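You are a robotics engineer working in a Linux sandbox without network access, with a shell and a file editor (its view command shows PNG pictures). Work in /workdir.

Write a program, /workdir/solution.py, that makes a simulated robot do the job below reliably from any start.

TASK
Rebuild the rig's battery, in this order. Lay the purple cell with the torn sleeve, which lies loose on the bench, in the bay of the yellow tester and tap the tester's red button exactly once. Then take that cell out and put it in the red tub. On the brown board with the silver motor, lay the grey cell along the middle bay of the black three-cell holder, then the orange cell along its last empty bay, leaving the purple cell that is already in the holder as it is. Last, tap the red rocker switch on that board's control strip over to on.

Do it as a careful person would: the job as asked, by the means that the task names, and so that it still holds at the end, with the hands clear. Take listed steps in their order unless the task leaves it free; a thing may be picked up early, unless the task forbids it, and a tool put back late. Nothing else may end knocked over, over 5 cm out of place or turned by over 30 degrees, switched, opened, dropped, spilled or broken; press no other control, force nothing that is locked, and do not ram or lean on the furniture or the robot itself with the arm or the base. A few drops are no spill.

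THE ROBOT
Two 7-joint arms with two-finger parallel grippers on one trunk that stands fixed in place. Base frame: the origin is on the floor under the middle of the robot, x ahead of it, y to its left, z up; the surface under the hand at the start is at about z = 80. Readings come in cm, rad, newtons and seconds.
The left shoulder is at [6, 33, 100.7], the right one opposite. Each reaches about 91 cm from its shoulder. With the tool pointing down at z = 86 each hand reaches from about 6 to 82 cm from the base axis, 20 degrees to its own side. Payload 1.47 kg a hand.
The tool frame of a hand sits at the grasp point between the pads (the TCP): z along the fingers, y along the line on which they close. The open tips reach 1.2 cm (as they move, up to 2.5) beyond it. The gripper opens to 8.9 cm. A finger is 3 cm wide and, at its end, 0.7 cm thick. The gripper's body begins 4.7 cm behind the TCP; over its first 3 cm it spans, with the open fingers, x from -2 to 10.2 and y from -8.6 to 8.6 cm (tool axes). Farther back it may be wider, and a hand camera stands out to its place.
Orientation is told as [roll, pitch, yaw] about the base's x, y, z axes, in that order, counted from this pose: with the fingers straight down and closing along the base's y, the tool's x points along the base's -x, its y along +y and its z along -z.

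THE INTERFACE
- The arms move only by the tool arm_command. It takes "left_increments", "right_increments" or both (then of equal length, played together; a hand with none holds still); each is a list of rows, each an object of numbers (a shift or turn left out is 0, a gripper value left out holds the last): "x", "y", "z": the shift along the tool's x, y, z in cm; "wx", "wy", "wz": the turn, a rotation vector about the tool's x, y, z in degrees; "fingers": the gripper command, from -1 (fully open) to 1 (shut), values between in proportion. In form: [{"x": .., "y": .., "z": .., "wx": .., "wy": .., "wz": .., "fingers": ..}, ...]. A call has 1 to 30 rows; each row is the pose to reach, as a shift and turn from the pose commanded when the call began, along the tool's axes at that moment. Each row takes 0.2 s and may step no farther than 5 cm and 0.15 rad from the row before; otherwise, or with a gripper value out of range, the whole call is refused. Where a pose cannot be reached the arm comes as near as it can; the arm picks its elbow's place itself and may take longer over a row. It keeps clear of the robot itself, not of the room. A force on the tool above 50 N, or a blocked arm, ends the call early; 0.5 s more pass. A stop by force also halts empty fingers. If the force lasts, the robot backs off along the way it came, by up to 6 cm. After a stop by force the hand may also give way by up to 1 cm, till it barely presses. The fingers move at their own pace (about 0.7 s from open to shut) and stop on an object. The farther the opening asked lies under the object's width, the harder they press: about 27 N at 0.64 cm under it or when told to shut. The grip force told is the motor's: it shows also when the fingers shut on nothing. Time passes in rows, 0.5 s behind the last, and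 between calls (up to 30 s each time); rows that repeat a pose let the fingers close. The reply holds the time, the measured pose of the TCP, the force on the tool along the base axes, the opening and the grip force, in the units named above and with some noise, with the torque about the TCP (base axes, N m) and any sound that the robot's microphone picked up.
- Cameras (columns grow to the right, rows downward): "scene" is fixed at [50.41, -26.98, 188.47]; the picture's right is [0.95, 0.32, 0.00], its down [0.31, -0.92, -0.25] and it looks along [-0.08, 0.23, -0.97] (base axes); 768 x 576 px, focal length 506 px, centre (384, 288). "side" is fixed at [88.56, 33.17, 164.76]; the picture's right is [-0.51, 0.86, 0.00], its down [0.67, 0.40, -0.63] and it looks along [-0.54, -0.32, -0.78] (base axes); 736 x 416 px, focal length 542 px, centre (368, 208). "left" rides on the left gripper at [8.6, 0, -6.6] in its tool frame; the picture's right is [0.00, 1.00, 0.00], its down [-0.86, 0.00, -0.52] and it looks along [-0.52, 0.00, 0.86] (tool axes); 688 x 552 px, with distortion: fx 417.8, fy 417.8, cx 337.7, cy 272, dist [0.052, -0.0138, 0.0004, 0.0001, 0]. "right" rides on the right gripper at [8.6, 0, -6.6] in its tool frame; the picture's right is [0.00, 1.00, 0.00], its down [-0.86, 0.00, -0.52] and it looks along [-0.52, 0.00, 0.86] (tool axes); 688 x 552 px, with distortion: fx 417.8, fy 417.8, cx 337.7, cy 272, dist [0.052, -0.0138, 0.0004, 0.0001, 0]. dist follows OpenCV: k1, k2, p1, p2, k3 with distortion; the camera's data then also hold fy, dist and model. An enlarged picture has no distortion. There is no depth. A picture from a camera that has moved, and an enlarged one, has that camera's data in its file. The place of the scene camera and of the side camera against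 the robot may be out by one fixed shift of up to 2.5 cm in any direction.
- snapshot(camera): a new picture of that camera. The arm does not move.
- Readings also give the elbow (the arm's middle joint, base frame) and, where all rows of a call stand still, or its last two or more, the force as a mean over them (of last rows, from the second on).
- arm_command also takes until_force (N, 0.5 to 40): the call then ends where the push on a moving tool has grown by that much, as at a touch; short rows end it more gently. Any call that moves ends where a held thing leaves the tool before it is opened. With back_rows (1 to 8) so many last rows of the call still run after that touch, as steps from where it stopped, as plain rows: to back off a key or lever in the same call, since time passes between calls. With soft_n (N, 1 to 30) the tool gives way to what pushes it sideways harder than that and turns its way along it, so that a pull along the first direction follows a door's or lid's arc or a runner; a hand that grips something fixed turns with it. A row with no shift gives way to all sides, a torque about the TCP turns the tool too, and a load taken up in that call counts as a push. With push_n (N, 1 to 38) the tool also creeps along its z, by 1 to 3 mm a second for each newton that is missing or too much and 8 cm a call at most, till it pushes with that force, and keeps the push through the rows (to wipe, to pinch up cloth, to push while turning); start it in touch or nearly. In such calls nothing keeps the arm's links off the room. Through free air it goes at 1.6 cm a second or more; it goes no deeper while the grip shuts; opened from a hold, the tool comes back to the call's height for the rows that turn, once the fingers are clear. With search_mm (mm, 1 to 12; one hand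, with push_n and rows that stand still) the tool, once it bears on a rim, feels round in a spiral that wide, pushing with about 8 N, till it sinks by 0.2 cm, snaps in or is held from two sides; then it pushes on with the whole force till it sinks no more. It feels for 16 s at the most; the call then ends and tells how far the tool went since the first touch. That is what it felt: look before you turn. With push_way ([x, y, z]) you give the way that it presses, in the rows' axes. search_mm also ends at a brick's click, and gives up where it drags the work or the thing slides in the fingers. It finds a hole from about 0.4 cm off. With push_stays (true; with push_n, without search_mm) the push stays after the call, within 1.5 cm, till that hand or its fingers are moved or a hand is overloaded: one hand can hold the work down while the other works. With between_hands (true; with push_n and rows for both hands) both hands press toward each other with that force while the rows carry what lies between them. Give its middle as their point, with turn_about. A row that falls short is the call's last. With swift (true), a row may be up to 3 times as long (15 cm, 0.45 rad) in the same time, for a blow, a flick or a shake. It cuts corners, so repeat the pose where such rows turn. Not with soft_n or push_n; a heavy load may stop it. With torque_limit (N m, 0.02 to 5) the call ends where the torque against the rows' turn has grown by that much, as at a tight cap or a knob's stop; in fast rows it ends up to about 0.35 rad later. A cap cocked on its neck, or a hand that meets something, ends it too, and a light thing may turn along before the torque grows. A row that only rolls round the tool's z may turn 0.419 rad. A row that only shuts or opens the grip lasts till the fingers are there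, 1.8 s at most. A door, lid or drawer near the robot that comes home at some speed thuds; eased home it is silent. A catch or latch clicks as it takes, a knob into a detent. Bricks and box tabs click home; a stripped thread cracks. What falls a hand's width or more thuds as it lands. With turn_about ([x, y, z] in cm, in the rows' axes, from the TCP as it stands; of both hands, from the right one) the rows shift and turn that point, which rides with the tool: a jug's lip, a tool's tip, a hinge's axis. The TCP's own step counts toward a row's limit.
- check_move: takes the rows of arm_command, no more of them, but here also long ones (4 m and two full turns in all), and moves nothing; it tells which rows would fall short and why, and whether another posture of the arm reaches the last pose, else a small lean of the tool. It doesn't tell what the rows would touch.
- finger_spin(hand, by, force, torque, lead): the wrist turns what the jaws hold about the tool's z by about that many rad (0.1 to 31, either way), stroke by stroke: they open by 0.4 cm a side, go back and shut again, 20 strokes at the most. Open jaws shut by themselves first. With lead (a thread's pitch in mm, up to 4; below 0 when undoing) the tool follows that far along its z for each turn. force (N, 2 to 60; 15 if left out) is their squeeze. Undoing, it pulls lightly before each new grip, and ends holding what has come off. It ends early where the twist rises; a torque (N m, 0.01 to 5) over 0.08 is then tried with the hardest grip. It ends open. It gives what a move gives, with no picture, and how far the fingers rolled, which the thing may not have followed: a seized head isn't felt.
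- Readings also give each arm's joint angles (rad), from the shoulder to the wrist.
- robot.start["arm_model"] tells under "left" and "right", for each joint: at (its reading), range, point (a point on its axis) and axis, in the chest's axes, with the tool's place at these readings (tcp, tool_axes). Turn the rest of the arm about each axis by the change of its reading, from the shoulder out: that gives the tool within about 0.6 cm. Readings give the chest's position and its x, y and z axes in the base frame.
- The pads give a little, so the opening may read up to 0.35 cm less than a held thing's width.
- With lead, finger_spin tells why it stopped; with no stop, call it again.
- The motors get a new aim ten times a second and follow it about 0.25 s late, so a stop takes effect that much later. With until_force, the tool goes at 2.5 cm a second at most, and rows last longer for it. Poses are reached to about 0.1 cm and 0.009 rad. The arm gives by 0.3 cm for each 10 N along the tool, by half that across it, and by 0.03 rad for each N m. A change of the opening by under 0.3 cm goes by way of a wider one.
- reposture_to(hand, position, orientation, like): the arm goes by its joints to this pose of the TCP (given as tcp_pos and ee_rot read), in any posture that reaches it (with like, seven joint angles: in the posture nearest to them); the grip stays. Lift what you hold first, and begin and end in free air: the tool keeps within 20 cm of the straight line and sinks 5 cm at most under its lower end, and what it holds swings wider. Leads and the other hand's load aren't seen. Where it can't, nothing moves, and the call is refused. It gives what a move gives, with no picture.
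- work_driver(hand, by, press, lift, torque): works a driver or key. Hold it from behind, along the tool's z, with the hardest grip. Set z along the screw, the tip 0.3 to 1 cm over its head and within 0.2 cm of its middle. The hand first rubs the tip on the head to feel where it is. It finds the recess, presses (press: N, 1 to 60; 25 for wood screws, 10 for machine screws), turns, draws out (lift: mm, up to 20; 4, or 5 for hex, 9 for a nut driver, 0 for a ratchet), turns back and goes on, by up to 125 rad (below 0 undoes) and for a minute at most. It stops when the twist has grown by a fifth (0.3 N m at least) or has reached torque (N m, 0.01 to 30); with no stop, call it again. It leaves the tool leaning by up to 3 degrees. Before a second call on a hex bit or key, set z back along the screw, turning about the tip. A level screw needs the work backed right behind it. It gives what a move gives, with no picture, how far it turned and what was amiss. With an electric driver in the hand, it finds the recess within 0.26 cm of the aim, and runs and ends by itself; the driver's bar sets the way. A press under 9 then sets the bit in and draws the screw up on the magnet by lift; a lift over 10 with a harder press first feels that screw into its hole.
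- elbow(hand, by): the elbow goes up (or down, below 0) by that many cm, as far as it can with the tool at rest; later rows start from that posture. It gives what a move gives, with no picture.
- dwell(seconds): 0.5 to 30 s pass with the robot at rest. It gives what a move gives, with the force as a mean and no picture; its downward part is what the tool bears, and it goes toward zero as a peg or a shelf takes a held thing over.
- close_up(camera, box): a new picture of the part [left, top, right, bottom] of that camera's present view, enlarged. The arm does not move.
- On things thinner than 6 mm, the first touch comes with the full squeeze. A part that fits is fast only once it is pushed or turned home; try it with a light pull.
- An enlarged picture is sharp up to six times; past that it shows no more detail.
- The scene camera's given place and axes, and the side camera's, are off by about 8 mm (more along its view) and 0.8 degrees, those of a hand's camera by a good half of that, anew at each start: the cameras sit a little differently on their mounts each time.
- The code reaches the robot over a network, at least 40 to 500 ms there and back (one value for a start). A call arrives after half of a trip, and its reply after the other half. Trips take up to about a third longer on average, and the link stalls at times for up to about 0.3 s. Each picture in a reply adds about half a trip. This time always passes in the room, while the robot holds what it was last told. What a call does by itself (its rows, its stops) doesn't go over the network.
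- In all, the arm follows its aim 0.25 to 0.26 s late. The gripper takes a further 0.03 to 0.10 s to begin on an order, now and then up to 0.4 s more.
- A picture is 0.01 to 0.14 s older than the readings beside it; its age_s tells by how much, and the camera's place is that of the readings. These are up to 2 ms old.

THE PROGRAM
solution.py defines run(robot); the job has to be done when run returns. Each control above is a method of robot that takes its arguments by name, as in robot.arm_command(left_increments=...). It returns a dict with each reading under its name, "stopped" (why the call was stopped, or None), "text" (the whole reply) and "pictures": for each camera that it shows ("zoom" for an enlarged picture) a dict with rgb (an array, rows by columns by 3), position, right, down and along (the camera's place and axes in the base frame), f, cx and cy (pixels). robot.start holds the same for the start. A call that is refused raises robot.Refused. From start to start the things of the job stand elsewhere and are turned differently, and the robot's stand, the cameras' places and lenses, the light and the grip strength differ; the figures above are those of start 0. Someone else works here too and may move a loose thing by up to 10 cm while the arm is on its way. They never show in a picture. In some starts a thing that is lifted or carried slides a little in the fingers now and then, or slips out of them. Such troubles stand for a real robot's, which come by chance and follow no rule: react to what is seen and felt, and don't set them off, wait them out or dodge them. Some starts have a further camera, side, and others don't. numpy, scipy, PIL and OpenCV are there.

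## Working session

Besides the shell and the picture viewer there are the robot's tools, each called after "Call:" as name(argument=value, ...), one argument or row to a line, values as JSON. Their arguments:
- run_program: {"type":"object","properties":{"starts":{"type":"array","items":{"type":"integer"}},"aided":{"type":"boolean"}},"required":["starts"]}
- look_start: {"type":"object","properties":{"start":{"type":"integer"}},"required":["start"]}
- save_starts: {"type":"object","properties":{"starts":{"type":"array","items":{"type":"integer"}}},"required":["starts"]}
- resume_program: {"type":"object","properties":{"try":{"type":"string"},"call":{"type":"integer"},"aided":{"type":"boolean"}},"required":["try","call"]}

Start 0 reads:
time_s: 0.0
left_tcp_pos: [40.7, 22.06, 108.13]
left_ee_rot: [0.0, 0.0, 0.0]
left_ft_force: [-0.4, 0.6, -0.5]
left_ft_torque: [0.01, 0.0, 0.0]
left_finger_gap: 8.88
left_grasp_force: 0.0
left_joint angles: [1.365, -0.611, -0.768, 2.075, -0.41, 1.536, -2.431]
left_elbow: [6.85, 47.22, 127.01]
right_tcp_pos: [36.22, -14.87, 109.45]
right_ee_rot: [0.0, 0.0, 0.0]
right_ft_force: [-0.7, 0.0, -1.2]
right_ft_torque: [-0.02, 0.01, 0.02]
right_finger_gap: 8.84
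right_grasp_force: 0.0
right_joint angles: [1.089, -0.471, -0.415, 2.08, -0.185, 1.499, -2.414]
right_elbow: [3.61, -41.71, 128.81]
chest position: [0.01, 0.02, 100.7]
chest axes: [[1.0, -0.0002, 0.0], [0.0002, 1.0, 0.0], [0.0, 0.0, 1.0]]
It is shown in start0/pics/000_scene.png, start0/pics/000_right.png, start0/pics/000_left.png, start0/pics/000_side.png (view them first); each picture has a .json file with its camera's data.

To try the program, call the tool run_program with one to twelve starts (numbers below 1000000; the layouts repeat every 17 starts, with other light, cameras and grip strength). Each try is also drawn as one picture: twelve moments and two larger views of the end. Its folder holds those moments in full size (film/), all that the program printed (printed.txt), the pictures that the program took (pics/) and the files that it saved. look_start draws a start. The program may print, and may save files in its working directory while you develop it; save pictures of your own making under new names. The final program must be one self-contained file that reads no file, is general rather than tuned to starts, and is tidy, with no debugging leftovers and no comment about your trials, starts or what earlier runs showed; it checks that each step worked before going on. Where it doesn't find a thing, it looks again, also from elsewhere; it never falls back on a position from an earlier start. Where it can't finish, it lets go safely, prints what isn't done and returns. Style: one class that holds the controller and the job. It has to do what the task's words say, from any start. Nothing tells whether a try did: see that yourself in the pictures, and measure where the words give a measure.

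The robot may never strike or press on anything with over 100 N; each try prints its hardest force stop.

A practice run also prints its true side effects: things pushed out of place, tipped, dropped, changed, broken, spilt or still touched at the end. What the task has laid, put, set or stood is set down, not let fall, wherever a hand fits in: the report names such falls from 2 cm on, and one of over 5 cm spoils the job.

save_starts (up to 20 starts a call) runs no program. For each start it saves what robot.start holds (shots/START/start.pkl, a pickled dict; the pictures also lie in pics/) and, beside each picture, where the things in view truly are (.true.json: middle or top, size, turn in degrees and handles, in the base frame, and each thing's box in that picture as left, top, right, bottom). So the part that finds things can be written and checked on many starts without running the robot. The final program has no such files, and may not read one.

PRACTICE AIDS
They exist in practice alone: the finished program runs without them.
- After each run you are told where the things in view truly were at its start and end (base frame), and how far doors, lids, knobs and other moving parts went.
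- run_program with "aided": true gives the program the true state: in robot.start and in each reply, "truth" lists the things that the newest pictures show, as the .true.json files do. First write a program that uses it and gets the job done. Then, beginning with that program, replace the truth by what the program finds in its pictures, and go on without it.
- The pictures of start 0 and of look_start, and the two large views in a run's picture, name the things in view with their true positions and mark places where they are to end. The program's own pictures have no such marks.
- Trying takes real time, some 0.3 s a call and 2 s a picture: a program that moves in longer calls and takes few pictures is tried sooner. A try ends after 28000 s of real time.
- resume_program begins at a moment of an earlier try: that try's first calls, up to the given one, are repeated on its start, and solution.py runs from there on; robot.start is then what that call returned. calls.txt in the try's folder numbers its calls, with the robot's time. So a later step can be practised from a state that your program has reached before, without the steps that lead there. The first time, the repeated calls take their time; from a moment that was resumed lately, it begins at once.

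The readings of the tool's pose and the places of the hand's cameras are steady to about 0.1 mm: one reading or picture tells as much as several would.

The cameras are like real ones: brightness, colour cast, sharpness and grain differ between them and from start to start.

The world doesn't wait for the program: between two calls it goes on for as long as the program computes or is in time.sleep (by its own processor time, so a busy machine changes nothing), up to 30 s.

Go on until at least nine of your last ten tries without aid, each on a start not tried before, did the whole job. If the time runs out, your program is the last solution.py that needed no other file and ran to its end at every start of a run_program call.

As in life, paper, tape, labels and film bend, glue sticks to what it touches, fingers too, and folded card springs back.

```bash
cd /workdir; ls -laR . | head -50; for f in start0/pics/*.json; do echo $f; cat $f; echo; done; nproc; free -g; python3 -c "import cv2, scipy, numpy; print(cv2.__version__, scipy.__version__, numpy.__version__)"; pip list 2>/dev/null
```

```text
.:
total 16
drwxr-xr-x  4 agent agent 4096 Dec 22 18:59 .
drwxr-xr-x 22 root  root  4096 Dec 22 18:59 ..
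drwxr-xr-x  2 agent agent 4096 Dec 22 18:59 pics
drwxr-xr-x  3 agent agent 4096 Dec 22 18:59 start0

./pics:
total 8
drwxr-xr-x 2 agent agent 4096 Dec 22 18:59 .
drwxr-xr-x 4 agent agent 4096 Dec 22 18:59 ..

./start0:
total 12
drwxr-xr-x 3 agent agent 4096 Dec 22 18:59 .
drwxr-xr-x 4 agent agent 4096 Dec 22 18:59 ..
drwxr-xr-x 2 agent agent 4096 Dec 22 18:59 pics

./start0/pics:
total 1892
drwxr-xr-x 2 agent agent   4096 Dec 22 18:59 .
drwxr-xr-x 3 agent agent   4096 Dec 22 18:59 ..
-rw-r--r-- 1 agent agent    271 Jan  1  1970 000_left.json
-rw-r--r-- 1 agent agent 440763 Jan  1  1970 000_left.png
-rw-r--r-- 1 agent agent    265 Jan  1  1970 000_right.json
-rw-r--r-- 1 agent agent 444651 Jan  1  1970 000_right.png
-rw-r--r-- 1 agent agent    195 Jan  1  1970 000_scene.json
-rw-r--r-- 1 agent agent 611297 Jan  1  1970 000_scene.png
-rw-r--r-- 1 agent agent    194 Jan  1  1970 000_side.json
-rw-r--r-- 1 agent agent 405773 Jan  1  1970 000_side.png
start0/pics/000_left.json
{"position": [32.11, 22.02, 114.73], "right": [-0.0005, 1.0, 0.0013], "down": [0.8554, -0.0002, 0.5181], "along": [0.5181, 0.0012, -0.8554], "f": 417.8, "cx": 337.7, "cy": 272.0, "fy": 417.8, "dist": [0.052, -0.0138, 0.0004, 0.0001, 0], "model": "radial", "age_s": 0.026}
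start0/pics/000_right.json
{"position": [27.53, -15.0, 116.2], "right": [0.0, 1.0, 0.0016], "down": [0.8557, -0.0008, 0.5176], "along": [0.5176, 0.0013, -0.8557], "f": 417.8, "cx": 337.7, "cy": 272.0, "fy": 417.8, "dist": [0.052, -0.0138, 0.0004, 0.0001, 0], "model": "radial", "age_s": 0.03}
start0/pics/000_scene.json
{"position": [50.41, -26.98, 188.47], "right": [0.9468, 0.3217, 0.0], "down": [0.3118, -0.9177, -0.2461], "along": [-0.0792, 0.233, -0.9692], "f": 506.2, "cx": 384.0, "cy": 288.0, "age_s": 0.034}
start0/pics/000_side.json
{"position": [88.56, 33.17, 164.76], "right": [-0.5098, 0.8603, 0.0], "down": [0.6669, 0.3952, -0.6317], "along": [-0.5435, -0.322, -0.7752], "f": 542.2, "cx": 368.0, "cy": 208.0, "age_s": 0.03}
2
               total        used        free      shared  buff/cache   available
Mem:               3           0           3           0           0           3
Swap:              0           0           0
4.12.0 1.16.1 2.3.5
```

View /workdir/start0/pics/000_scene.png

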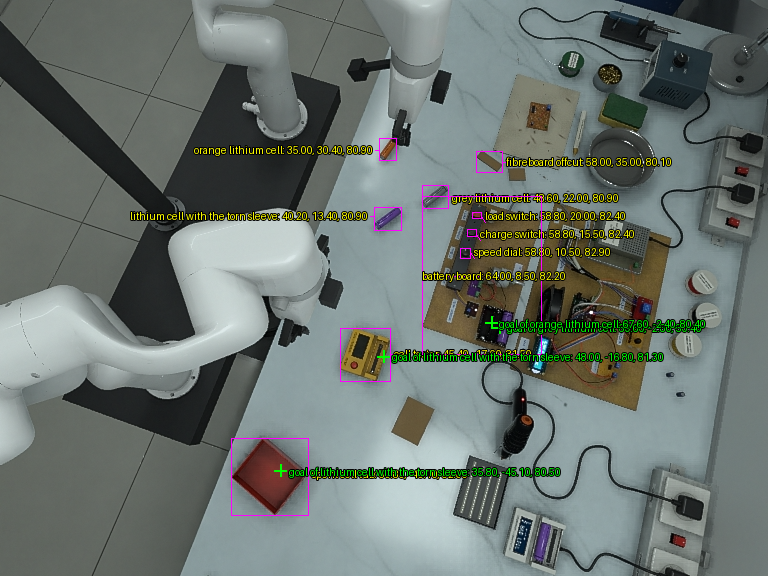

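View /workdir/start0/pics/000_right.png

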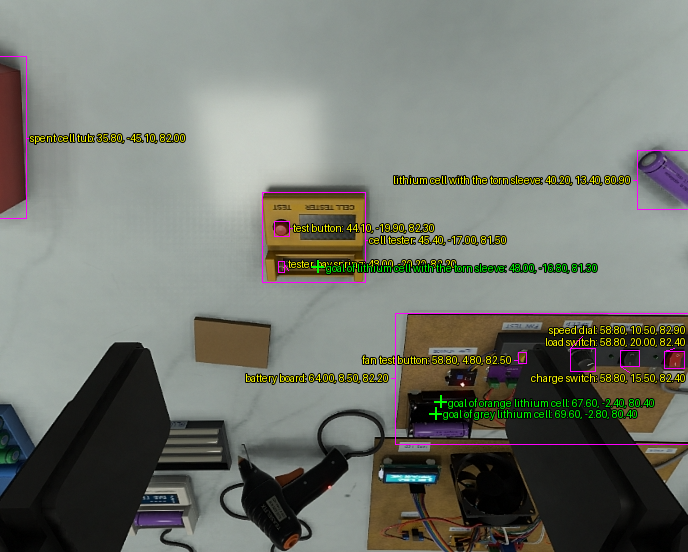

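View /workdir/start0/pics/000_left.png

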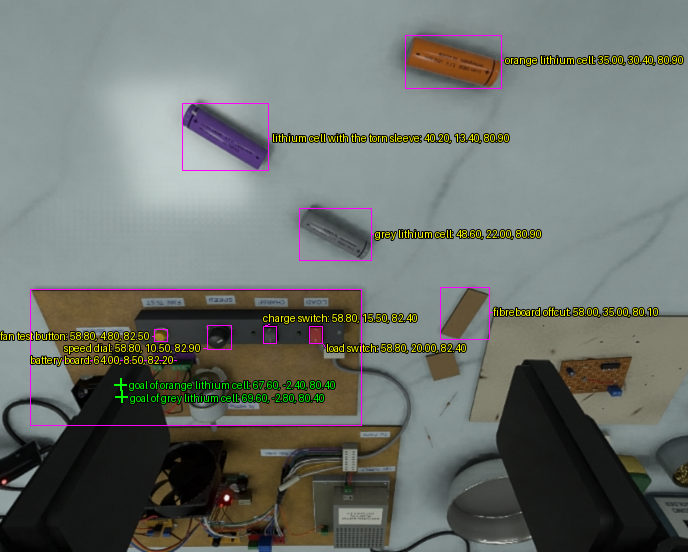

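View /workdir/start0/pics/000_side.png

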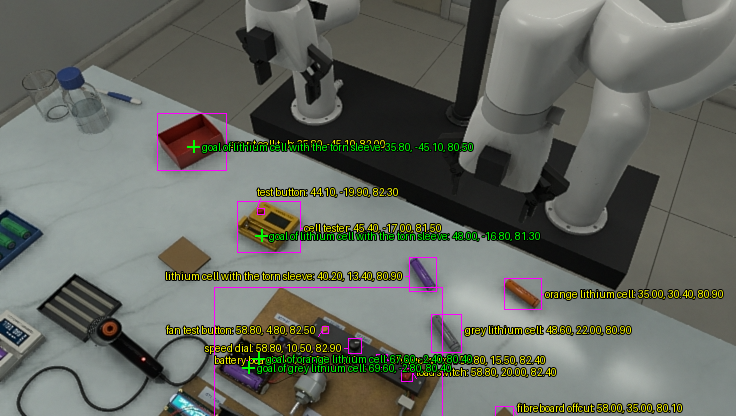

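Call:
save_starts(
  starts=[0,1,2,3,4,5,6,7,8,9,10,11,12,13,14,15,16],
)

```text
shots/0: start.pkl, pics/000_scene.true.json, pics/000_right.true.json, pics/000_left.true.json, pics/000_side.true.json
shots/1: start.pkl, pics/000_scene.true.json, pics/000_right.true.json, pics/000_left.true.json, pics/000_side.true.json
shots/2: start.pkl, pics/000_scene.true.json, pics/000_right.true.json, pics/000_left.true.json, pics/000_side.true.json
shots/3: start.pkl, pics/000_scene.true.json, pics/000_right.true.json, pics/000_left.true.json, pics/000_side.true.json
shots/4: start.pkl, pics/000_scene.true.json, pics/000_right.true.json, pics/000_left.true.json, pics/000_side.true.json
shots/5: start.pkl, pics/000_scene.true.json, pics/000_right.true.json, pics/000_left.true.json, pics/000_side.true.json
shots/6: start.pkl, pics/000_scene.true.json, pics/000_right.true.json, pics/000_left.true.json, pics/000_side.true.json
shots/7: start.pkl, pics/000_scene.true.json, pics/000_right.true.json, pics/000_left.true.json, pics/000_side.true.json
shots/8: start.pkl, pics/000_scene.true.json, pics/000_right.true.json, pics/000_left.true.json, pics/000_side.true.json
shots/9: start.pkl, pics/000_scene.true.json, pics/000_right.true.json, pics/000_left.true.json, pics/000_side.true.json
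shots/10: start.pkl, pics/000_scene.true.json, pics/000_right.true.json, pics/000_left.true.json, pics/000_side.true.json
shots/11: start.pkl, pics/000_scene.true.json, pics/000_right.true.json, pics/000_left.true.json, pics/000_side.true.json
shots/12: start.pkl, pics/000_scene.true.json, pics/000_right.true.json, pics/000_left.true.json, pics/000_side.true.json
shots/13: start.pkl, pics/000_scene.true.json, pics/000_right.true.json, pics/000_left.true.json, pics/000_side.true.json
shots/14: start.pkl, pics/000_scene.true.json, pics/000_right.true.json, pics/000_left.true.json, pics/000_side.true.json
shots/15: start.pkl, pics/000_scene.true.json, pics/000_right.true.json, pics/000_left.true.json, pics/000_side.true.json
shots/16: start.pkl, pics/000_scene.true.json, pics/000_right.true.json, pics/000_left.true.json, pics/000_side.true.json
```

```bash
cd /workdir; ls shots/0 shots/0/pics; cat shots/0/pics/000_scene.true.json; echo; cat shots/0/pics/000_right.true.json; python3 -c "
import pickle
d=pickle.load(open('shots/0/start.pkl','rb'))
for k,v in d.items():
    if k=='pictures':
        for c,p in v.items(): print(c,{a:(b if a!='rgb' else b.shape) for a,b in p.items()})
    else: print(k,repr(v))
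"
```

```text
shots/0:
pics
start.pkl

shots/0/pics:
000_left.json
000_left.png
000_left.true.json
000_right.json
000_right.png
000_right.true.json
000_scene.json
000_scene.png
000_scene.true.json
000_side.json
000_side.png
000_side.true.json
{"time_s": 0.0, "things": [{"name": "lithium cell with the torn sleeve", "centre": [40.2, 13.4, 80.9], "size": [6.5, 1.8, 1.8], "yaw": -123.0, "tilt": 0, "foot_top_z": [80.0, 81.8], "box": [374, 207, 401, 230]}, {"name": "tester bay", "top": [48.0, -16.8, 81.3], "size": [6.9, 2.0], "yaw": -90.0}, {"name": "test button", "centre": [44.1, -19.9, 82.3], "handles": [[44.1, -19.9, 82.6]], "moves": "slides", "axis": [0.0, 0.0, -1.0], "now": -0.0, "shut_open": [0.0, 0.2]}, {"name": "spent cell tub", "centre": [35.8, -45.1, 82.0], "size": [11.0, 9.0, 4.0], "yaw": -19.0, "tilt": 0, "foot_top_z": [80.0, 84.0], "box": [231, 438, 308, 515]}, {"name": "grey lithium cell", "centre": [48.6, 22.0, 80.9], "size": [6.5, 1.8, 1.8], "yaw": 59.0, "tilt": 0, "foot_top_z": [80.0, 81.8], "box": [422, 185, 448, 208]}, {"name": "centre holder bay", "top": [69.6, -2.8, 80.4], "size": [6.9, 2.0], "yaw": -88.0}, {"name": "orange lithium cell", "centre": [35.0, 30.4, 80.9], "size": [6.5, 1.8, 1.8], "yaw": 76.0, "tilt": 0, "foot_top_z": [80.0, 81.8], "box": [379, 138, 396, 160]}, {"name": "front holder bay", "top": [67.6, -2.4, 80.4], "size": [6.9, 2.0], "yaw": -88.0}, {"name": "load switch", "centre": [58.8, 20.0, 82.4], "handles": [[58.7, 20.0, 82.6]], "moves": "turns", "axis": [0.0, 1.0, 0.0], "pivot": [58.8, 20.0, 82.2], "now": -12.0, "shut_open": [-12.0, 12.0], "box": [472, 212, 481, 218]}, {"name": "cell tester", "centre": [45.4, -17.0, 81.5], "size": [9.0, 8.1, 3.0], "yaw": -90.0, "tilt": 0, "foot_top_z": [80.0, 83.0], "box": [340, 328, 390, 381]}, {"name":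 "tester bay spring", "centre": [48.0, -20.2, 82.2], "moves": "slides", "axis": [0.0, -1.0, 0.0], "now": -0.16, "shut_open": [-0.2, 0.1]}, {"name": "charge switch", "centre": [58.8, 15.5, 82.4], "handles": [[58.7, 15.5, 82.6]], "moves": "turns", "axis": [0.0, 1.0, 0.0], "pivot": [58.8, 15.5, 82.2], "now": -12.0, "shut_open": [-12.0, 12.0], "box": [467, 229, 476, 236]}, {"name": "speed dial", "centre": [58.8, 10.5, 82.9], "handles": [[58.8, 10.5, 83.0]], "moves": "turns", "axis": [0.0, 0.0, -1.0], "pivot": [58.8, 10.5, 82.1], "now": 0.0, "shut_open": [0.0, 240.0], "box": [460, 248, 470, 258]}, {"name": "fibreboard offcut", "centre": [58.0, 35.0, 80.1], "size": [6.0, 2.2, 0.3], "yaw": -20.0, "tilt": 0, "foot_top_z": [80.0, 80.3], "box": [476, 151, 502, 172]}, {"name": "fan test button", "centre": [58.8, 4.8, 82.5], "handles": [[58.8, 4.8, 82.8]], "moves": "slides", "axis": [0.0, 0.0, -1.0], "now": -0.0, "shut_open": [0.0, 0.2]}, {"name": "battery board", "centre": [64.0, 8.5, 82.2], "size": [31.9, 18.1, 4.5], "yaw": -90.0, "tilt": 0, "foot_top_z": [80.0, 84.5], "box": [422, 196, 541, 354]}]}
{"time_s": 0.0, "things": [{"name": "lithium cell with the torn sleeve", "centre": [40.2, 13.4, 80.9], "size": [6.5, 1.8, 1.8], "yaw": -123.0, "tilt": 0, "foot_top_z": [80.0, 81.8], "box": [637, 150, 697, 209]}, {"name": "tester bay", "top": [48.0, -16.8, 81.3], "size": [6.9, 2.0], "yaw": -90.0}, {"name": "test button", "centre": [44.1, -19.9, 82.3], "handles": [[44.1, -19.9, 82.6]], "moves": "slides", "axis": [0.0, 0.0, -1.0], "now": -0.0, "shut_open": [0.0, 0.2], "box": [274, 221, 289, 236]}, {"name": "spent cell tub", "centre": [35.8, -45.1, 82.0], "size": [11.0, 9.0, 4.0], "yaw": -19.0, "tilt": 0, "foot_top_z": [80.0, 84.0], "box": [-23, 56, 26, 218]}, {"name": "grey lithium cell",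 "centre": [48.6, 22.0, 80.9], "size": [6.5, 1.8, 1.8], "yaw": 59.0, "tilt": 0, "foot_top_z": [80.0, 81.8]}, {"name": "centre holder bay", "top": [69.6, -2.8, 80.4], "size": [6.9, 2.0], "yaw": -88.0}, {"name": "orange lithium cell", "centre": [35.0, 30.4, 80.9], "size": [6.5, 1.8, 1.8], "yaw": 76.0, "tilt": 0, "foot_top_z": [80.0, 81.8]}, {"name": "front holder bay", "top": [67.6, -2.4, 80.4], "size": [6.9, 2.0], "yaw": -88.0}, {"name": "load switch", "centre": [58.8, 20.0, 82.4], "handles": [[58.7, 20.0, 82.6]], "moves": "turns", "axis": [0.0, 1.0, 0.0], "pivot": [58.8, 20.0, 82.2], "now": -12.0, "shut_open": [-12.0, 12.0], "box": [664, 351, 684, 368]}, {"name": "cell tester", "centre": [45.4, -17.0, 81.5], "size": [9.0, 8.1, 3.0], "yaw": -90.0, "tilt": 0, "foot_top_z": [80.0, 83.0], "box": [262, 192, 365, 282]}, {"name": "tester bay spring", "centre": [48.0, -20.2, 82.2], "moves": "slides", "axis": [0.0, -1.0, 0.0], "now": -0.16, "shut_open": [-0.2, 0.1], "box": [278, 261, 284, 272]}, {"name": "charge switch", "centre": [58.8, 15.5, 82.4], "handles": [[58.7, 15.5, 82.6]], "moves": "turns", "axis": [0.0, 1.0, 0.0], "pivot": [58.8, 15.5, 82.2], "now": -12.0, "shut_open": [-12.0, 12.0], "box": [620, 350, 639, 366]}, {"name": "speed dial", "centre": [58.8, 10.5, 82.9], "handles": [[58.8, 10.5, 83.0]], "moves": "turns", "axis": [0.0, 0.0, -1.0], "pivot": [58.8, 10.5, 82.1], "now": 0.0, "shut_open": [0.0, 240.0], "box": [570, 348, 595, 371]}, {"name": "fibreboard offcut", "centre": [58.0, 35.0, 80.1], "size": [6.0, 2.2, 0.3], "yaw": -20.0, "tilt": 0, "foot_top_z": [80.0, 80.3]}, {"name": "fan test button", "centre": [58.8, 4.8, 82.5], "handles": [[58.8, 4.8, 82.8]], "moves": "slides", "axis": [0.0, 0.0, -1.0], "now": -0.0, "shut_open": [0.0, 0.2], "box": [518, 352, 526, 363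]}, {"name": "battery board", "centre": [64.0, 8.5, 82.2], "size": [31.9, 18.1, 4.5], "yaw": -90.0, "tilt": 0, "foot_top_z": [80.0, 84.5], "box": [395, 313, 698, 444]}]}stopped None
text 'time_s: 0.0\nleft_tcp_pos: [40.7, 22.06, 108.13]\nleft_ee_rot: [0.0, 0.0, 0.0]\nleft_ft_force: [-0.4, 0.6, -0.5]\nleft_ft_torque: [0.01, 0.0, 0.0]\nleft_finger_gap: 8.88\nleft_grasp_force: 0.0\nleft_joint angles: [1.365, -0.611, -0.768, 2.075, -0.41, 1.536, -2.431]\nleft_elbow: [6.85, 47.22, 127.01]\nright_tcp_pos: [36.22, -14.87, 109.45]\nright_ee_rot: [0.0, 0.0, 0.0]\nright_ft_force: [-0.7, 0.0, -1.2]\nright_ft_torque: [-0.02, 0.01, 0.02]\nright_finger_gap: 8.84\nright_grasp_force: 0.0\nright_joint angles: [1.089, -0.471, -0.415, 2.08, -0.185, 1.499, -2.414]\nright_elbow: [3.61, -41.71, 128.81]\nchest position: [0.01, 0.02, 100.7]\nchest axes: [[1.0, -0.0002, 0.0], [0.0002, 1.0, 0.0], [0.0, 0.0, 1.0]]'
time_s 0.0
left_tcp_pos [40.7, 22.06, 108.13]
left_ee_rot [0.0, 0.0, 0.0]
left_ft_force [-0.4, 0.6, -0.5]
left_ft_torque [0.01, 0.0, 0.0]
left_finger_gap 8.88
left_grasp_force 0.0
left_joint angles [1.365, -0.611, -0.768, 2.075, -0.41, 1.536, -2.431]
left_elbow [6.85, 47.22, 127.01]
right_tcp_pos [36.22, -14.87, 109.45]
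right_ee_rot [0.0, 0.0, 0.0]
right_ft_force [-0.7, 0.0, -1.2]
right_ft_torque [-0.02, 0.01, 0.02]
right_finger_gap 8.84
right_grasp_force 0.0
right_joint angles [1.089, -0.471, -0.415, 2.08, -0.185, 1.499, -2.414]
right_elbow [3.61, -41.71, 128.81]
chest position [0.01, 0.02, 100.7]
chest axes [[1.0, -0.0002, 0.0], [0.0002, 1.0, 0.0], [0.0, 0.0, 1.0]]
scene {'position': array([ 50.41, -26.98, 188.47]), 'right': array([0.9468, 0.3217, 0.    ]), 'down': array([ 0.3118, -0.9177, -0.2461]), 'along': array([-0.0792,  0.233 , -0.9692]), 'f': 506.2, 'cx': 384.0, 'cy': 288.0, 'age_s': 0.034, 'rgb': (576, 768, 3)}
right {'position': array([ 27.53, -15.  , 116.2 ]), 'right': array([0.    , 1.    , 0.0016]), 'down': array([ 8.557e-01, -8.000e-04,  5.176e-01]), 'along': array([ 0.5176,  0.0013, -0.8557]), 'f': 417.8, 'cx': 337.7, 'cy': 272.0, 'fy': 417.8, 'dist': array([ 0.052 , -0.0138,  0.0004,  0.0001,  0.    ]), 'model': 'radial', 'age_s': 0.03, 'rgb': (552, 688, 3)}
left {'position': array([ 32.11,  22.02, 114.73]), 'right': array([-5.0e-04,  1.0e+00,  1.3e-03]), 'down': array([ 8.554e-01, -2.000e-04,  5.181e-01]), 'along': array([ 0.5181,  0.0012, -0.8554]), 'f': 417.8, 'cx': 337.7, 'cy': 272.0, 'fy': 417.8, 'dist': array([ 0.052 , -0.0138,  0.0004,  0.0001,  0.    ]), 'model': 'radial', 'age_s': 0.026, 'rgb': (552, 688, 3)}
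side {'position': array([ 88.56,  33.17, 164.76]), 'right': array([-0.5098,  0.8603,  0.    ]), 'down': array([ 0.6669,  0.3952, -0.6317]), 'along': array([-0.5435, -0.322 , -0.7752]), 'f': 542.2, 'cx': 368.0, 'cy': 208.0, 'age_s': 0.03, 'rgb': (416, 736, 3)}
arm_model {'left': {'at': [1.36502, -0.61069, -0.76794, 2.07467, -0.41033, 1.53606, -2.43072], 'range': [[-3.05433, 3.05433], [-2.02458, 2.05949], [-3.05433, 3.05433], [-0.05236, 3.15905], [-3.05433, 3.05433], [-1.65806, 3.10669], [-3.05433, 3.05433]], 'point': [[6.0, 33.0, 0.0], [6.0, 33.0, 0.0], [2.57, 49.45, 24.0], [6.77, 47.17, 26.17], [34.91, 27.02, 32.1], [34.91, 27.02, 32.1], [40.68, 22.06, 22.4]], 'axis': [[0.0, 0.0, -1.0], [0.9789, 0.2043, 0.0], [0.1172, -0.5614, -0.8192], [0.5879, 0.704, -0.3984], [-0.7575, 0.652, 0.0342], [0.6524, 0.7579, 0.0004], [-0.0007, 0.0, 1.0]], 'slides': [False, False, False, False, False, False, False], 'tcp': [40.69, 22.06, 7.42], 'tool_axes': [[-1.0, -0.0002, -0.0007], [-0.0002, 1.0, 0.0], [0.0007, 0.0, -1.0]]}, 'right': {'at': [1.08874, -0.47089, -0.41486, 2.07973, -0.18448, 1.49906, -2.41327], 'range': [[-3.05433, 3.05433], [-2.02458, 2.05949], [-3.05433, 3.05433], [-0.05236, 3.15905], [-3.05433, 3.05433], [-1.65806, 3.10669], [-3.05433, 3.05433]], 'point': [[6.0, -33.0, 0.0], [6.0, -33.0, 0.0], [-0.16, -44.78, 26.11], [3.7, -41.97, 28.29], [30.55, -19.93, 33.44], [30.55, -19.93, 33.44], [36.22, -14.88, 23.74]], 'axis': [[0.0, 0.0, 1.0], [-0.886, 0.4637, 0.0], [-0.2104, -0.402, 0.8911], [-0.6443, 0.7426, 0.1829], [0.7446, 0.6637, -0.0716], [-0.6654, 0.7465, -0.0001], [0.0001, 0.0, -1.0]], 'slides': [False, False, False, False, False, False, False], 'tcp': [36.23, -14.88, 8.76], 'tool_axes': [[-1.0, 0.0003, -0.0001], [0.0003, 1.0, 0.0], [0.0001, 0.0, -1.0]]}}
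```

```bash
cd /workdir; mkdir -p dev; cat > dev/common.py <<'E'
import pickle, json, glob, os, numpy as np, cv2
def start(n): return pickle.load(open(f'/workdir/shots/{n}/start.pkl','rb'))
def truth(n):
    out={}
    for f in glob.glob(f'/workdir/shots/{n}/pics/*.true.json'):
        for t in json.load(open(f))['things']: out[t['name']]=t
    return out
def save(name,rgb): cv2.imwrite(name,cv2.cvtColor(np.ascontiguousarray(rgb),cv2.COLOR_RGB2BGR))
def grid(ims,n):
    h=max(i.shape[0] for i in ims); w=max(i.shape[1] for i in ims)
    rows=-(-len(ims)//n)
    G=np.zeros((rows*h,n*w,3),np.uint8)
    for k,i in enumerate(ims):
        if i.ndim==2: i=np.dstack([i]*3)
        G[k//n*h:k//n*h+i.shape[0],k%n*w:k%n*w+i.shape[1]]=i
    return G
E
cd dev; python3 -c "
from common import *
for n in range(17):
    T=truth(n); s=start(n)
    print(n, list(s['pictures']), s['left_tcp_pos'], s['right_tcp_pos'], s['left_ee_rot'], s['chest position'], np.round(s['pictures']['scene']['position']))
    for k,t in T.items():
        if k in ('tester bay spring','charge switch','speed dial','fan test button'): continue
        print('    ',k[:20].ljust(20), t.get('centre',t.get('top')), t.get('yaw',t.get('axis')), t.get('size',''))
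" | head -120
python3 -c "
from common import *
for j in range(3):
    save(f'g{j}.png',grid([start(n)['pictures']['scene']['rgb'] for n in range(6*j,min(17,6*j+6))],3))
"
```

```text
0 ['scene', 'right', 'left', 'side'] [40.7, 22.06, 108.13] [36.22, -14.87, 109.45] [0.0, 0.0, 0.0] [0.01, 0.02, 100.7] [ 50. -27. 188.]
     lithium cell with th [40.2, 13.4, 80.9] -123.0 [6.5, 1.8, 1.8]
     tester bay           [48.0, -16.8, 81.3] -90.0 [6.9, 2.0]
     test button          [44.1, -19.9, 82.3] [0.0, 0.0, -1.0] 
     spent cell tub       [35.8, -45.1, 82.0] -19.0 [11.0, 9.0, 4.0]
     grey lithium cell    [48.6, 22.0, 80.9] 59.0 [6.5, 1.8, 1.8]
     centre holder bay    [69.6, -2.8, 80.4] -88.0 [6.9, 2.0]
     orange lithium cell  [35.0, 30.4, 80.9] 76.0 [6.5, 1.8, 1.8]
     front holder bay     [67.6, -2.4, 80.4] -88.0 [6.9, 2.0]
     load switch          [58.8, 20.0, 82.4] [0.0, 1.0, 0.0] 
     cell tester          [45.4, -17.0, 81.5] -90.0 [9.0, 8.1, 3.0]
     fibreboard offcut    [58.0, 35.0, 80.1] -20.0 [6.0, 2.2, 0.3]
     battery board        [64.0, 8.5, 82.2] -90.0 [31.9, 18.1, 4.5]
1 ['scene', 'right', 'left', 'side'] [37.39, 11.6, 115.58] [36.19, -14.93, 117.26] [0.0, 0.0, 0.0] [-0.01, -0.0, 100.7] [ 62. -17. 187.]
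     lithium cell with th [60.9, -13.6, 80.9] 68.0 [6.5, 1.8, 1.8]
     tester bay           [53.0, -11.8, 81.3] -90.0 [6.9, 2.0]
     test button          [49.1, -14.9, 82.3] [0.0, 0.0, -1.0] 
     spent cell tub       [64.5, -36.4, 82.0] -152.0 [11.0, 9.0, 4.0]
     grey lithium cell    [51.7, 26.1, 80.9] 82.0 [6.5, 1.8, 1.8]
     centre holder bay    [74.6, 2.2, 80.4] -88.0 [6.9, 2.0]
     orange lithium cell  [39.7, -4.2, 80.9] 54.0 [6.5, 1.8, 1.8]
     front holder bay     [72.6, 2.6, 80.4] -88.0 [6.9, 2.0]
     load switch          [63.8, 25.0, 82.4] [0.0, 1.0, 0.0] 
     cell tester          [50.4, -12.0, 81.5] -90.0 [9.0, 8.1, 3.0]
2 ['scene', 'right', 'left', 'side'] [40.76, 21.89, 107.47] [36.0, -15.42, 113.03] [0.0, -0.001, 0.0] [-0.01, -0.01, 100.69] [ 22.  -1. 224.]
     lithium cell with th [38.5, 5.1, 80.9] -58.0 [6.5, 1.8, 1.8]
     tester bay           [53.0, -11.8, 81.3] -90.0 [6.9, 2.0]
     test button          [49.1, -14.9, 82.3] [0.0, 0.0, -1.0] 
     spent cell tub       [66.2, -43.3, 82.0] 92.0 [11.0, 9.0, 4.0]
     grey lithium cell    [34.2, 23.7, 80.9] -48.0 [6.5, 1.8, 1.8]
     centre holder bay    [74.6, 2.2, 80.4] -88.0 [6.9, 2.0]
     orange lithium cell  [53.6, 6.8, 80.9] -39.0 [6.5, 1.8, 1.8]
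     front holder bay     [72.6, 2.6, 80.4] -88.0 [6.9, 2.0]
     load switch          [63.8, 25.0, 82.4] [0.0, 1.0, 0.0] 
     cell tester          [50.4, -12.0, 81.5] -90.0 [9.0, 8.1, 3.0]
     battery board        [69.0, 13.5, 82.2] -90.0 [31.9, 18.1, 4.5]
     fibreboard offcut    [63.0, 40.0, 80.1] -20.0 [6.0, 2.2, 0.3]
3 ['scene', 'right', 'left', 'side'] [34.47, 18.55, 112.43] [35.99, -15.47, 110.68] [0.0, 0.0, 0.0] [0.01, -0.0, 100.71] [ 64.   2. 181.]
     lithium cell with th [54.3, -8.9, 80.9] 138.0 [6.5, 1.8, 1.8]
     tester bay           [43.0, -11.8, 81.3] -90.0 [6.9, 2.0]
     test button          [39.1, -14.9, 82.3] [0.0, 0.0, -1.0] 
     spent cell tub       [31.2, -29.6, 82.0] 19.0 [11.0, 9.0, 4.0]
     grey lithium cell    [33.4, -6.6, 80.9] 86.0 [6.5, 1.8, 1.8]
     centre holder bay    [64.6, 2.2, 80.4] -88.0 [6.9, 2.0]
     orange lithium cell  [34.9, 36.1, 80.9] -153.0 [6.5, 1.8, 1.8]
     front holder bay     [62.6, 2.6, 80.4] -88.0 [6.9, 2.0]
     load switch          [53.8, 25.0, 82.4] [0.0, 1.0, 0.0] 
     cell tester          [40.4, -12.0, 81.5] -90.0 [9.0, 8.1, 3.0]
     fibreboard mounting  [54.0, -21.5, 80.3] -98.0 [8.0, 6.0, 0.6]
     battery board        [59.0, 13.5, 82.2] -90.0 [31.9, 18.1, 4.5]
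4 ['scene', 'right', 'left', 'side'] [37.42, 11.61, 110.83] [34.64, -18.26, 110.12] [0.0, 0.0, 0.0] [0.01, 0.02, 100.71] [ 46.   2. 185.]
     lithium cell with th [40.3, -14.4, 80.9] 22.0 [6.5, 1.8, 1.8]
     tester bay           [53.0, -16.8, 81.3] -90.0 [6.9, 2.0]
     test button          [49.1, -19.9, 82.3] [0.0, 0.0, -1.0] 
     spent cell tub       [53.7, -39.5, 82.0] 136.0 [11.0, 9.0, 4.0]
     grey lithium cell    [52.7, 18.5, 80.9] -90.0 [6.5, 1.8, 1.8]
     centre holder bay    [74.6, -2.8, 80.4] -88.0 [6.9, 2.0]
     orange lithium cell  [59.9, 29.5, 80.9] -5.0 [6.5, 1.8, 1.8]
     front holder bay     [72.6, -2.4, 80.4] -88.0 [6.9, 2.0]
     load switch          [63.8, 20.0, 82.4] [0.0, 1.0, 0.0] 
     cell tester          [50.4, -17.0, 81.5] -90.0 [9.0, 8.1, 3.0]
     fibreboard mounting  [64.0, -26.5, 80.3] -98.0 [8.0, 6.0, 0.6]
     battery board        [69.0, 8.5, 82.2] -90.0 [31.9, 18.1, 4.5]
5 ['scene', 'right', 'left', 'side'] [37.1, 27.68, 114.08] [37.43, -11.52, 115.87] [0.0, 0.0, 0.0] [0.02, -0.01, 100.7] [ 24.   4. 180.]
     lithium cell with th [22.7, 24.6, 80.9] -88.0 [6.5, 1.8, 1.8]
     tester bay           [43.0, -6.8, 81.3] -90.0 [6.9, 2.0]
     test button          [39.1, -9.9, 82.3] [0.0, 0.0, -1.0] 
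     spent cell tub       [33.8, -22.0, 82.0] -158.0 [11.0, 9.0, 4.0]
     grey lithium cell    [29.8, -7.6, 80.9] -96.0 [6.5, 1.8, 1.8]
     centre holder bay    [64.6, 7.2, 80.4] -88.0 [6.9, 2.0]
     orange lithium cell  [36.7, 32.2, 80.9] 30.0 [6.5, 1.8, 1.8]
     front holder bay     [62.6, 7.6, 80.4] -88.0 [6.9, 2.0]
     load switch          [53.8, 30.0, 82.4] [0.0, 1.0, 0.0] 
     cell tester          [40.4, -7.0, 81.5] -90.0 [9.0, 8.1, 3.0]
     fibreboard mounting  [54.0, -16.5, 80.3] -98.0 [8.0, 6.0, 0.6]
     battery board        [59.0, 18.5, 82.2] -90.0 [31.9, 18.1, 4.5]
6 ['scene', 'right', 'left', 'side'] [41.1, 21.29, 108.03] [36.89, -13.14, 115.16] [0.0, 0.0, 0.0] [0.01, -0.01, 100.71] [ 60.  -3. 183.]
     lithium cell with th [41.9, 1.5, 80.9] -123.0 [6.5, 1.8, 1.8]
     tester bay           [48.0, -11.8, 81.3] -90.0 [6.9, 2.0]
     test button          [44.1, -14.9, 82.3] [0.0, 0.0, -1.0] 
     spent cell tub       [37.6, -41.9, 82.0] 92.0 [11.0, 9.0, 4.0]
     grey lithium cell    [44.2, 29.3, 80.9] -88.0 [6.5, 1.8, 1.8]
     centre holder bay    [69.6, 2.2, 80.4] -88.0 [6.9, 2.0]
     orange lithium cell  [36.9, -7.0, 80.9] -84.0 [6.5, 1.8, 1.8]
     front holder bay     [67.6, 2.6, 80.4] -88.0 [6.9, 2.0]
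     load switch          [58.8, 25.0, 82.4] [0.0, 1.0, 0.0] 
     cell tester          [45.4, -12.0, 81.5] -90.0 [9.0, 8.1, 3.0]
     battery board        [64.0, 13.5, 82.2] -90.0 [31.9, 18.1, 4.5]
     red motor wire       [65.7, 9.3, 83.8] None 
7 ['scene', 'right', 'left', 'side'] [36.21, 14.96, 111.93] [43.18, -16.65, 107.59] [0.0, 0.0, 0.0] [-0.01, -0.0, 100.68] [ 57.  -6. 186.]
     lithium cell with th [37.6, 4.3, 80.9] -79.0 [6.5, 1.8, 1.8]
     tester bay           [48.0, -11.8, 81.3] -90.0 [6.9, 2.0]
     test button          [44.1, -14.9, 82.3] [0.0, 0.0, -1.0] 
     spent cell tub       [39.6, -43.8, 82.0] -117.0 [11.0, 9.0, 4.0]
     grey lithium cell    [28.4, -6.1, 80.9] 42.0 [6.5, 1.8, 1.8]
     centre holder bay    [69.6, 2.2, 80.4] -88.0 [6.9, 2.0]
     orange lithium cell  [35.8, 28.5, 80.9] 65.0 [6.5, 1.8, 1.8]
     front holder bay     [67.6, 2.6, 80.4] -88.0 [6.9, 2.0]
     load switch          [58.8, 25.0, 82.4] [0.0, 1.0, 0.0] 
     cell tester          [45.4, -12.0, 81.5] -90.0 [9.0, 8.1, 3.0]
     fibreboard mounting  [59.0, -21.5, 80.3] -98.0 [8.0, 6.0, 0.6]
     front holder bay spr [67.7, -0.8, 81.4] [0.04, -1.0, 0.0] 
8 ['scene', 'right', 'left', 'side'] [37.46, 11.46, 114.32] [36.61, -13.9, 108.72] [0.0, 0.0, 0.0] [0.0, 0.01, 100.7] [ 46.  -5. 187.]
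     lithium cell with th [42.9, 4.8, 80.9] -56.0 [6.5, 1.8, 1.8]
     tester bay           [43.0, -11.8, 81.3] -90.0 [6.9, 2.0]
     test button          [39.1, -14.9, 82.3] [0.0, 0.0, -1.0] 
     spent cell tub       [32.7, -49.0, 82.0] -5.0 [11.0, 9.0, 4.0]
     grey lithium cell    [27.9, -11.8, 80.9] 8.0 [6.5, 1.8, 1.8]
     centre holder bay    [64.6, 2.2, 80.4] -88.0 [6.9, 2.0]
     orange lithium cell  [26.9, 12.2, 80.9] -109.0 [6.5, 1.8, 1.8]
     front holder bay     [62.6, 2.6, 80.4] -88.0 [6.9, 2.0]
     load switch          [53.8, 25.0, 82.4] [0.0, 1.0, 0.0] 
     cell tester          [40.4, -12.0, 81.5] -90.0 [9.0, 8.1, 3.0]
     fibreboard mounting  [54.0, -21.5, 80.3] -98.0 [8.0, 6.0, 0.6]
     red motor wire       [60.7, 9.3, 83.8] None 
9 ['scene', 'right', 'left', 'side'] [36.29, 14.69, 114.42] [37.39, -11.66, 115.49] [0.0, 0.0, 0.0] [-0.01, -0.0, 100.7] [ 40.  -6. 194.]
     lithium cell with th [40.0, 15.6, 80.9] -60.0 [6.5, 1.8, 1.8]
     tester bay           [48.0, -16.8, 81.3] -90.0 [6.9, 2.0]
     test button          [44.1, -19.9, 82.3] [0.0, 0.0, -1.0] 
     spent cell tub       [47.3, -55.2, 82.0] 132.0 [11.0, 9.0, 4.0]
```

View /workdir/dev/g0.png

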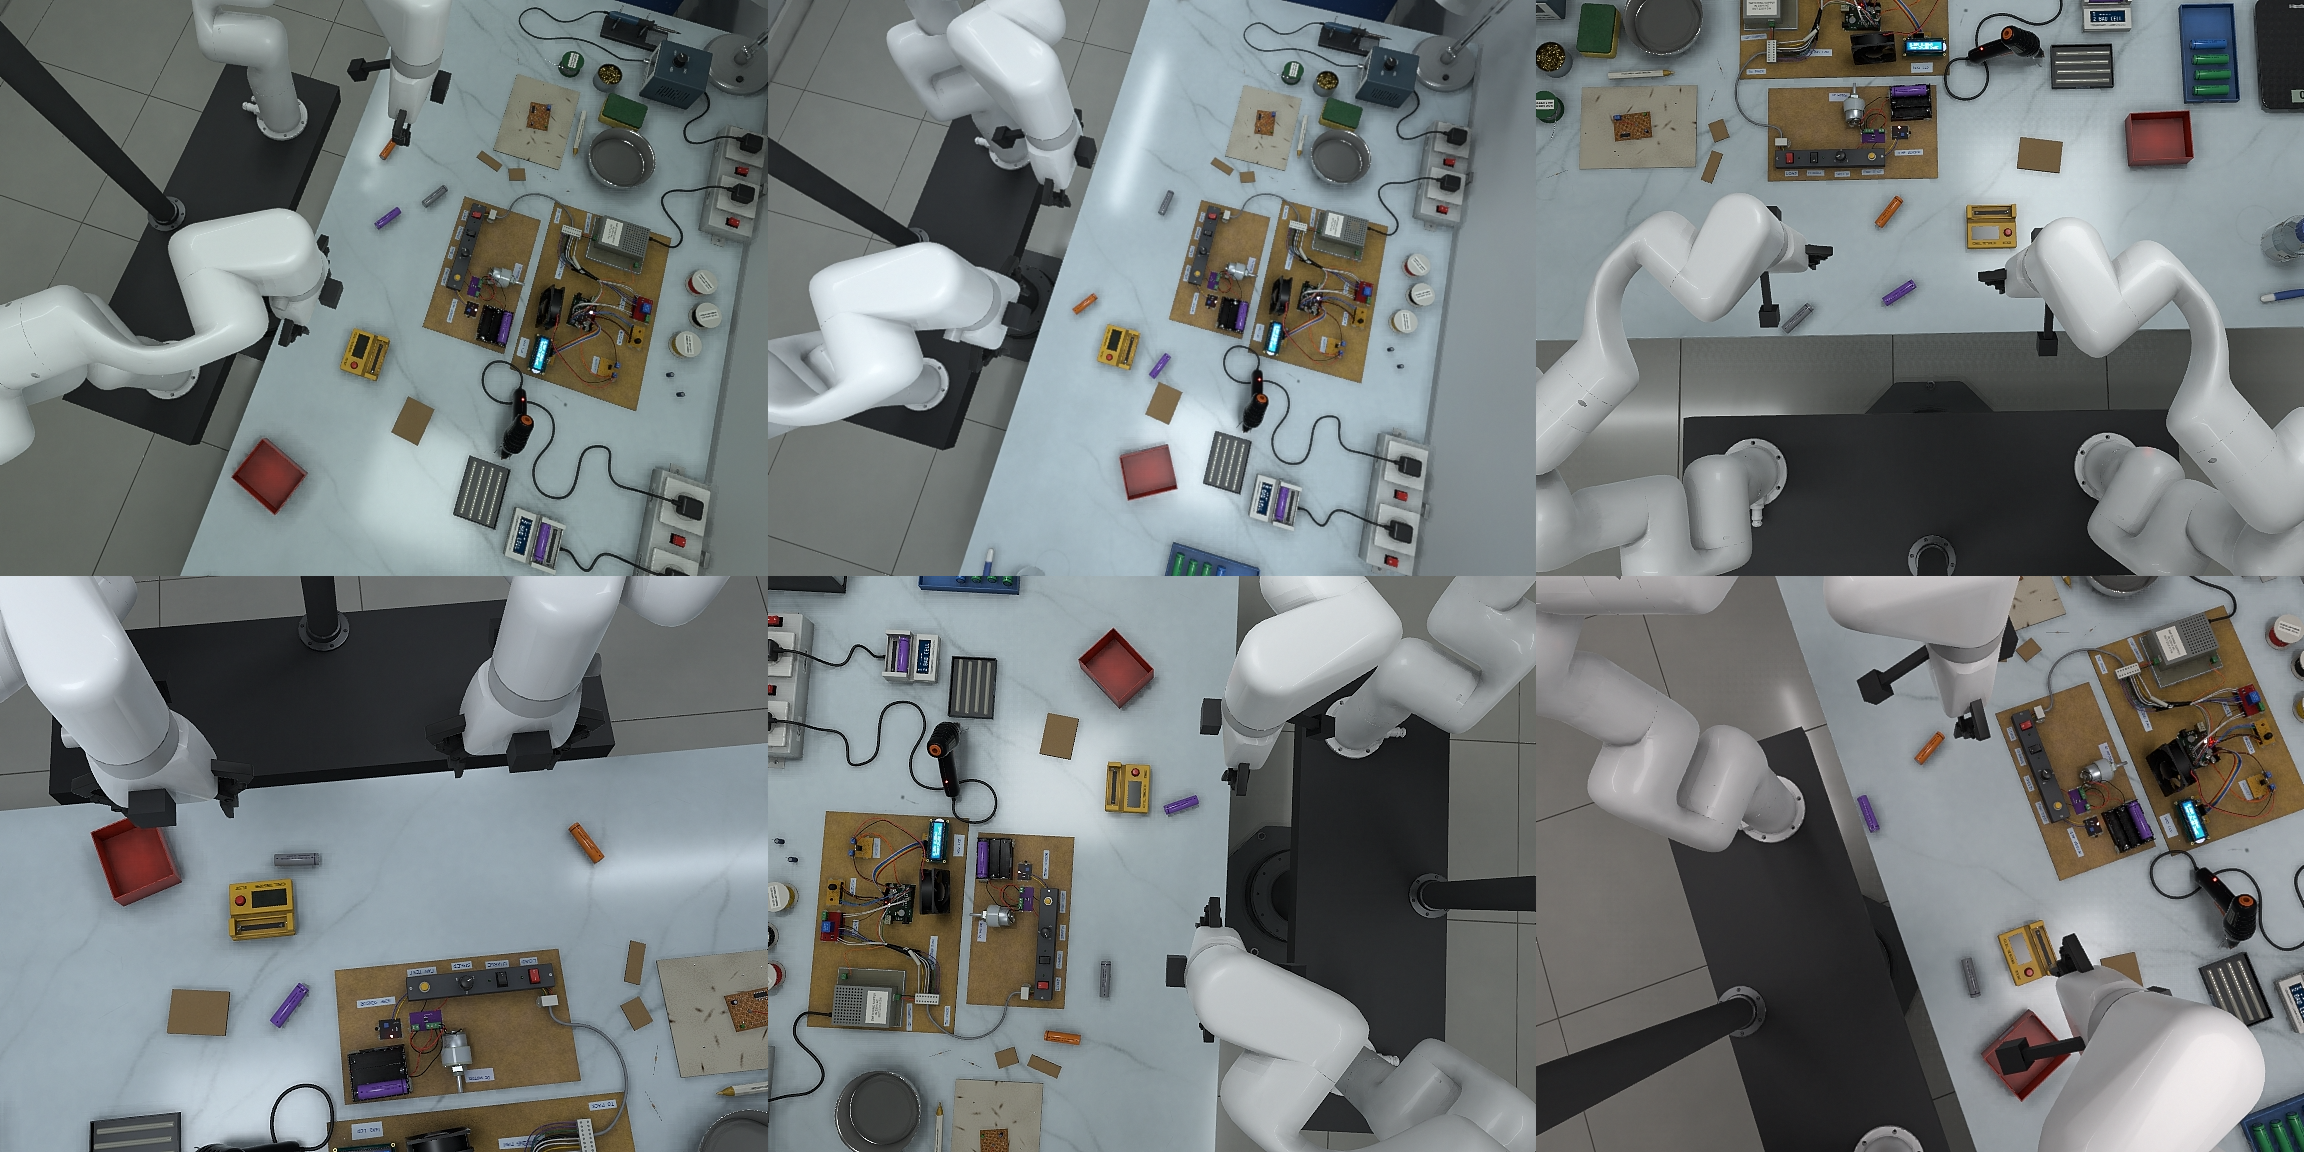

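```bash
cd /workdir/dev; python3 -c "
from common import *
for n in range(17):
    T=truth(n); s=start(n)
    g=lambda k:(T[k].get('centre',T[k].get('top'))[:2],T[k].get('yaw')) if k in T else None
    print(n, 'side' in s['pictures'], 'P',g('lithium cell with the torn sleeve'),'G',g('grey lithium cell'),'O',g('orange lithium cell'),'tub',g('spent cell tub'),'bay',g('tester bay'),'c',g('centre holder bay'))
names=set()
for n in range(17): names|=set(truth(n))
print(names)
for n in range(17):
    for k,t in truth(n).items():
        if 'holder' in k and 'spring' in k: print(n,t)
"

```

```text
0 True P ([40.2, 13.4], -123.0) G ([48.6, 22.0], 59.0) O ([35.0, 30.4], 76.0) tub ([35.8, -45.1], -19.0) bay ([48.0, -16.8], -90.0) c ([69.6, -2.8], -88.0)
1 True P ([60.9, -13.6], 68.0) G ([51.7, 26.1], 82.0) O ([39.7, -4.2], 54.0) tub ([64.5, -36.4], -152.0) bay ([53.0, -11.8], -90.0) c ([74.6, 2.2], -88.0)
2 True P ([38.5, 5.1], -58.0) G ([34.2, 23.7], -48.0) O ([53.6, 6.8], -39.0) tub ([66.2, -43.3], 92.0) bay ([53.0, -11.8], -90.0) c ([74.6, 2.2], -88.0)
3 True P ([54.3, -8.9], 138.0) G ([33.4, -6.6], 86.0) O ([34.9, 36.1], -153.0) tub ([31.2, -29.6], 19.0) bay ([43.0, -11.8], -90.0) c ([64.6, 2.2], -88.0)
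4 True P ([40.3, -14.4], 22.0) G ([52.7, 18.5], -90.0) O ([59.9, 29.5], -5.0) tub ([53.7, -39.5], 136.0) bay ([53.0, -16.8], -90.0) c ([74.6, -2.8], -88.0)
5 True P ([22.7, 24.6], -88.0) G ([29.8, -7.6], -96.0) O ([36.7, 32.2], 30.0) tub ([33.8, -22.0], -158.0) bay ([43.0, -6.8], -90.0) c ([64.6, 7.2], -88.0)
6 True P ([41.9, 1.5], -123.0) G ([44.2, 29.3], -88.0) O ([36.9, -7.0], -84.0) tub ([37.6, -41.9], 92.0) bay ([48.0, -11.8], -90.0) c ([69.6, 2.2], -88.0)
7 True P ([37.6, 4.3], -79.0) G ([28.4, -6.1], 42.0) O ([35.8, 28.5], 65.0) tub ([39.6, -43.8], -117.0) bay ([48.0, -11.8], -90.0) c ([69.6, 2.2], -88.0)
8 True P ([42.9, 4.8], -56.0) G ([27.9, -11.8], 8.0) O ([26.9, 12.2], -109.0) tub ([32.7, -49.0], -5.0) bay ([43.0, -11.8], -90.0) c ([64.6, 2.2], -88.0)
9 True P ([40.0, 15.6], -60.0) G ([32.8, 9.2], -15.0) O ([47.2, 32.1], 9.0) tub ([47.3, -55.2], 132.0) bay ([48.0, -16.8], -90.0) c ([69.6, -2.8], -88.0)
10 True P ([35.8, 7.3], 97.0) G ([28.5, -4.5], 58.0) O ([26.4, 30.8], -155.0) tub ([56.1, -38.5], 95.0) bay ([43.0, -11.8], -90.0) c ([64.6, 2.2], -88.0)
11 True P ([42.4, 20.8], -12.0) G ([27.0, -13.0], -37.0) O ([27.9, -6.4], 27.0) tub ([38.4, -49.0], -147.0) bay ([43.0, -11.8], -90.0) c ([64.6, 2.2], -88.0)
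12 True P ([40.3, 2.7], 65.0) G ([40.2, 25.4], -106.0) O ([49.8, 16.6], 135.0) tub ([52.6, -31.4], -122.0) bay ([48.0, -6.8], -90.0) c ([69.6, 7.2], -88.0)
13 True P ([27.8, 8.5], -58.0) G ([42.8, 16.9], 71.0) O ([41.3, 34.6], 9.0) tub ([55.0, -32.9], -26.0) bay ([48.0, -11.8], -90.0) c ([69.6, 2.2], -88.0)
14 True P ([28.0, 2.6], -131.0) G ([36.7, 26.8], 63.0) O ([33.5, -4.4], 91.0) tub ([32.2, -24.5], 1.0) bay ([48.0, -11.8], -90.0) c ([69.6, 2.2], -88.0)
15 True P ([34.2, -2.6], 90.0) G ([35.6, 16.9], -127.0) O ([50.1, 3.0], 110.0) tub ([53.3, -40.7], -152.0) bay ([48.0, -11.8], -90.0) c ([69.6, 2.2], -88.0)
16 True P ([29.8, 4.9], 110.0) G ([37.6, 15.8], 72.0) O ([48.7, 5.1], -112.0) tub ([39.3, -50.0], -146.0) bay ([48.0, -11.8], -90.0) c ([69.6, 2.2], -88.0)
{'grey lithium cell', 'charge switch', 'centre holder bay', 'load switch', 'front holder bay spring', 'test button', 'fan test button', 'spent cell tub', 'fibreboard offcut', 'battery board', 'fibreboard mounting pad', 'cell tester', 'red motor wire', 'front holder bay', 'tester bay', 'orange lithium cell', 'tester bay spring', 'lithium cell with the torn sleeve', 'speed dial'}
7 {'name': 'front holder bay spring', 'centre': [67.7, -0.8, 81.4], 'moves': 'slides', 'axis': [0.04, -1.0, 0.0], 'now': -0.16, 'shut_open': [-0.2, 0.1], 'box': [208, 391, 215, 400]}
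10 {'name': 'front holder bay spring', 'centre': [62.7, -0.8, 81.4], 'moves': 'slides', 'axis': [0.04, -1.0, 0.0], 'now': -0.16, 'shut_open': [-0.2, 0.1], 'box': [190, 340, 196, 348]}
11 {'name': 'front holder bay spring', 'centre': [62.7, -0.8, 81.4], 'moves': 'slides', 'axis': [0.04, -1.0, 0.0], 'now': -0.16, 'shut_open': [-0.2, 0.1], 'box': [210, 338, 215, 347]}
15 {'name': 'front holder bay spring', 'centre': [67.7, -0.8, 81.4], 'moves': 'slides', 'axis': [0.04, -1.0, 0.0], 'now': -0.16, 'shut_open': [-0.2, 0.1], 'box': [200, 365, 205, 373]}
```

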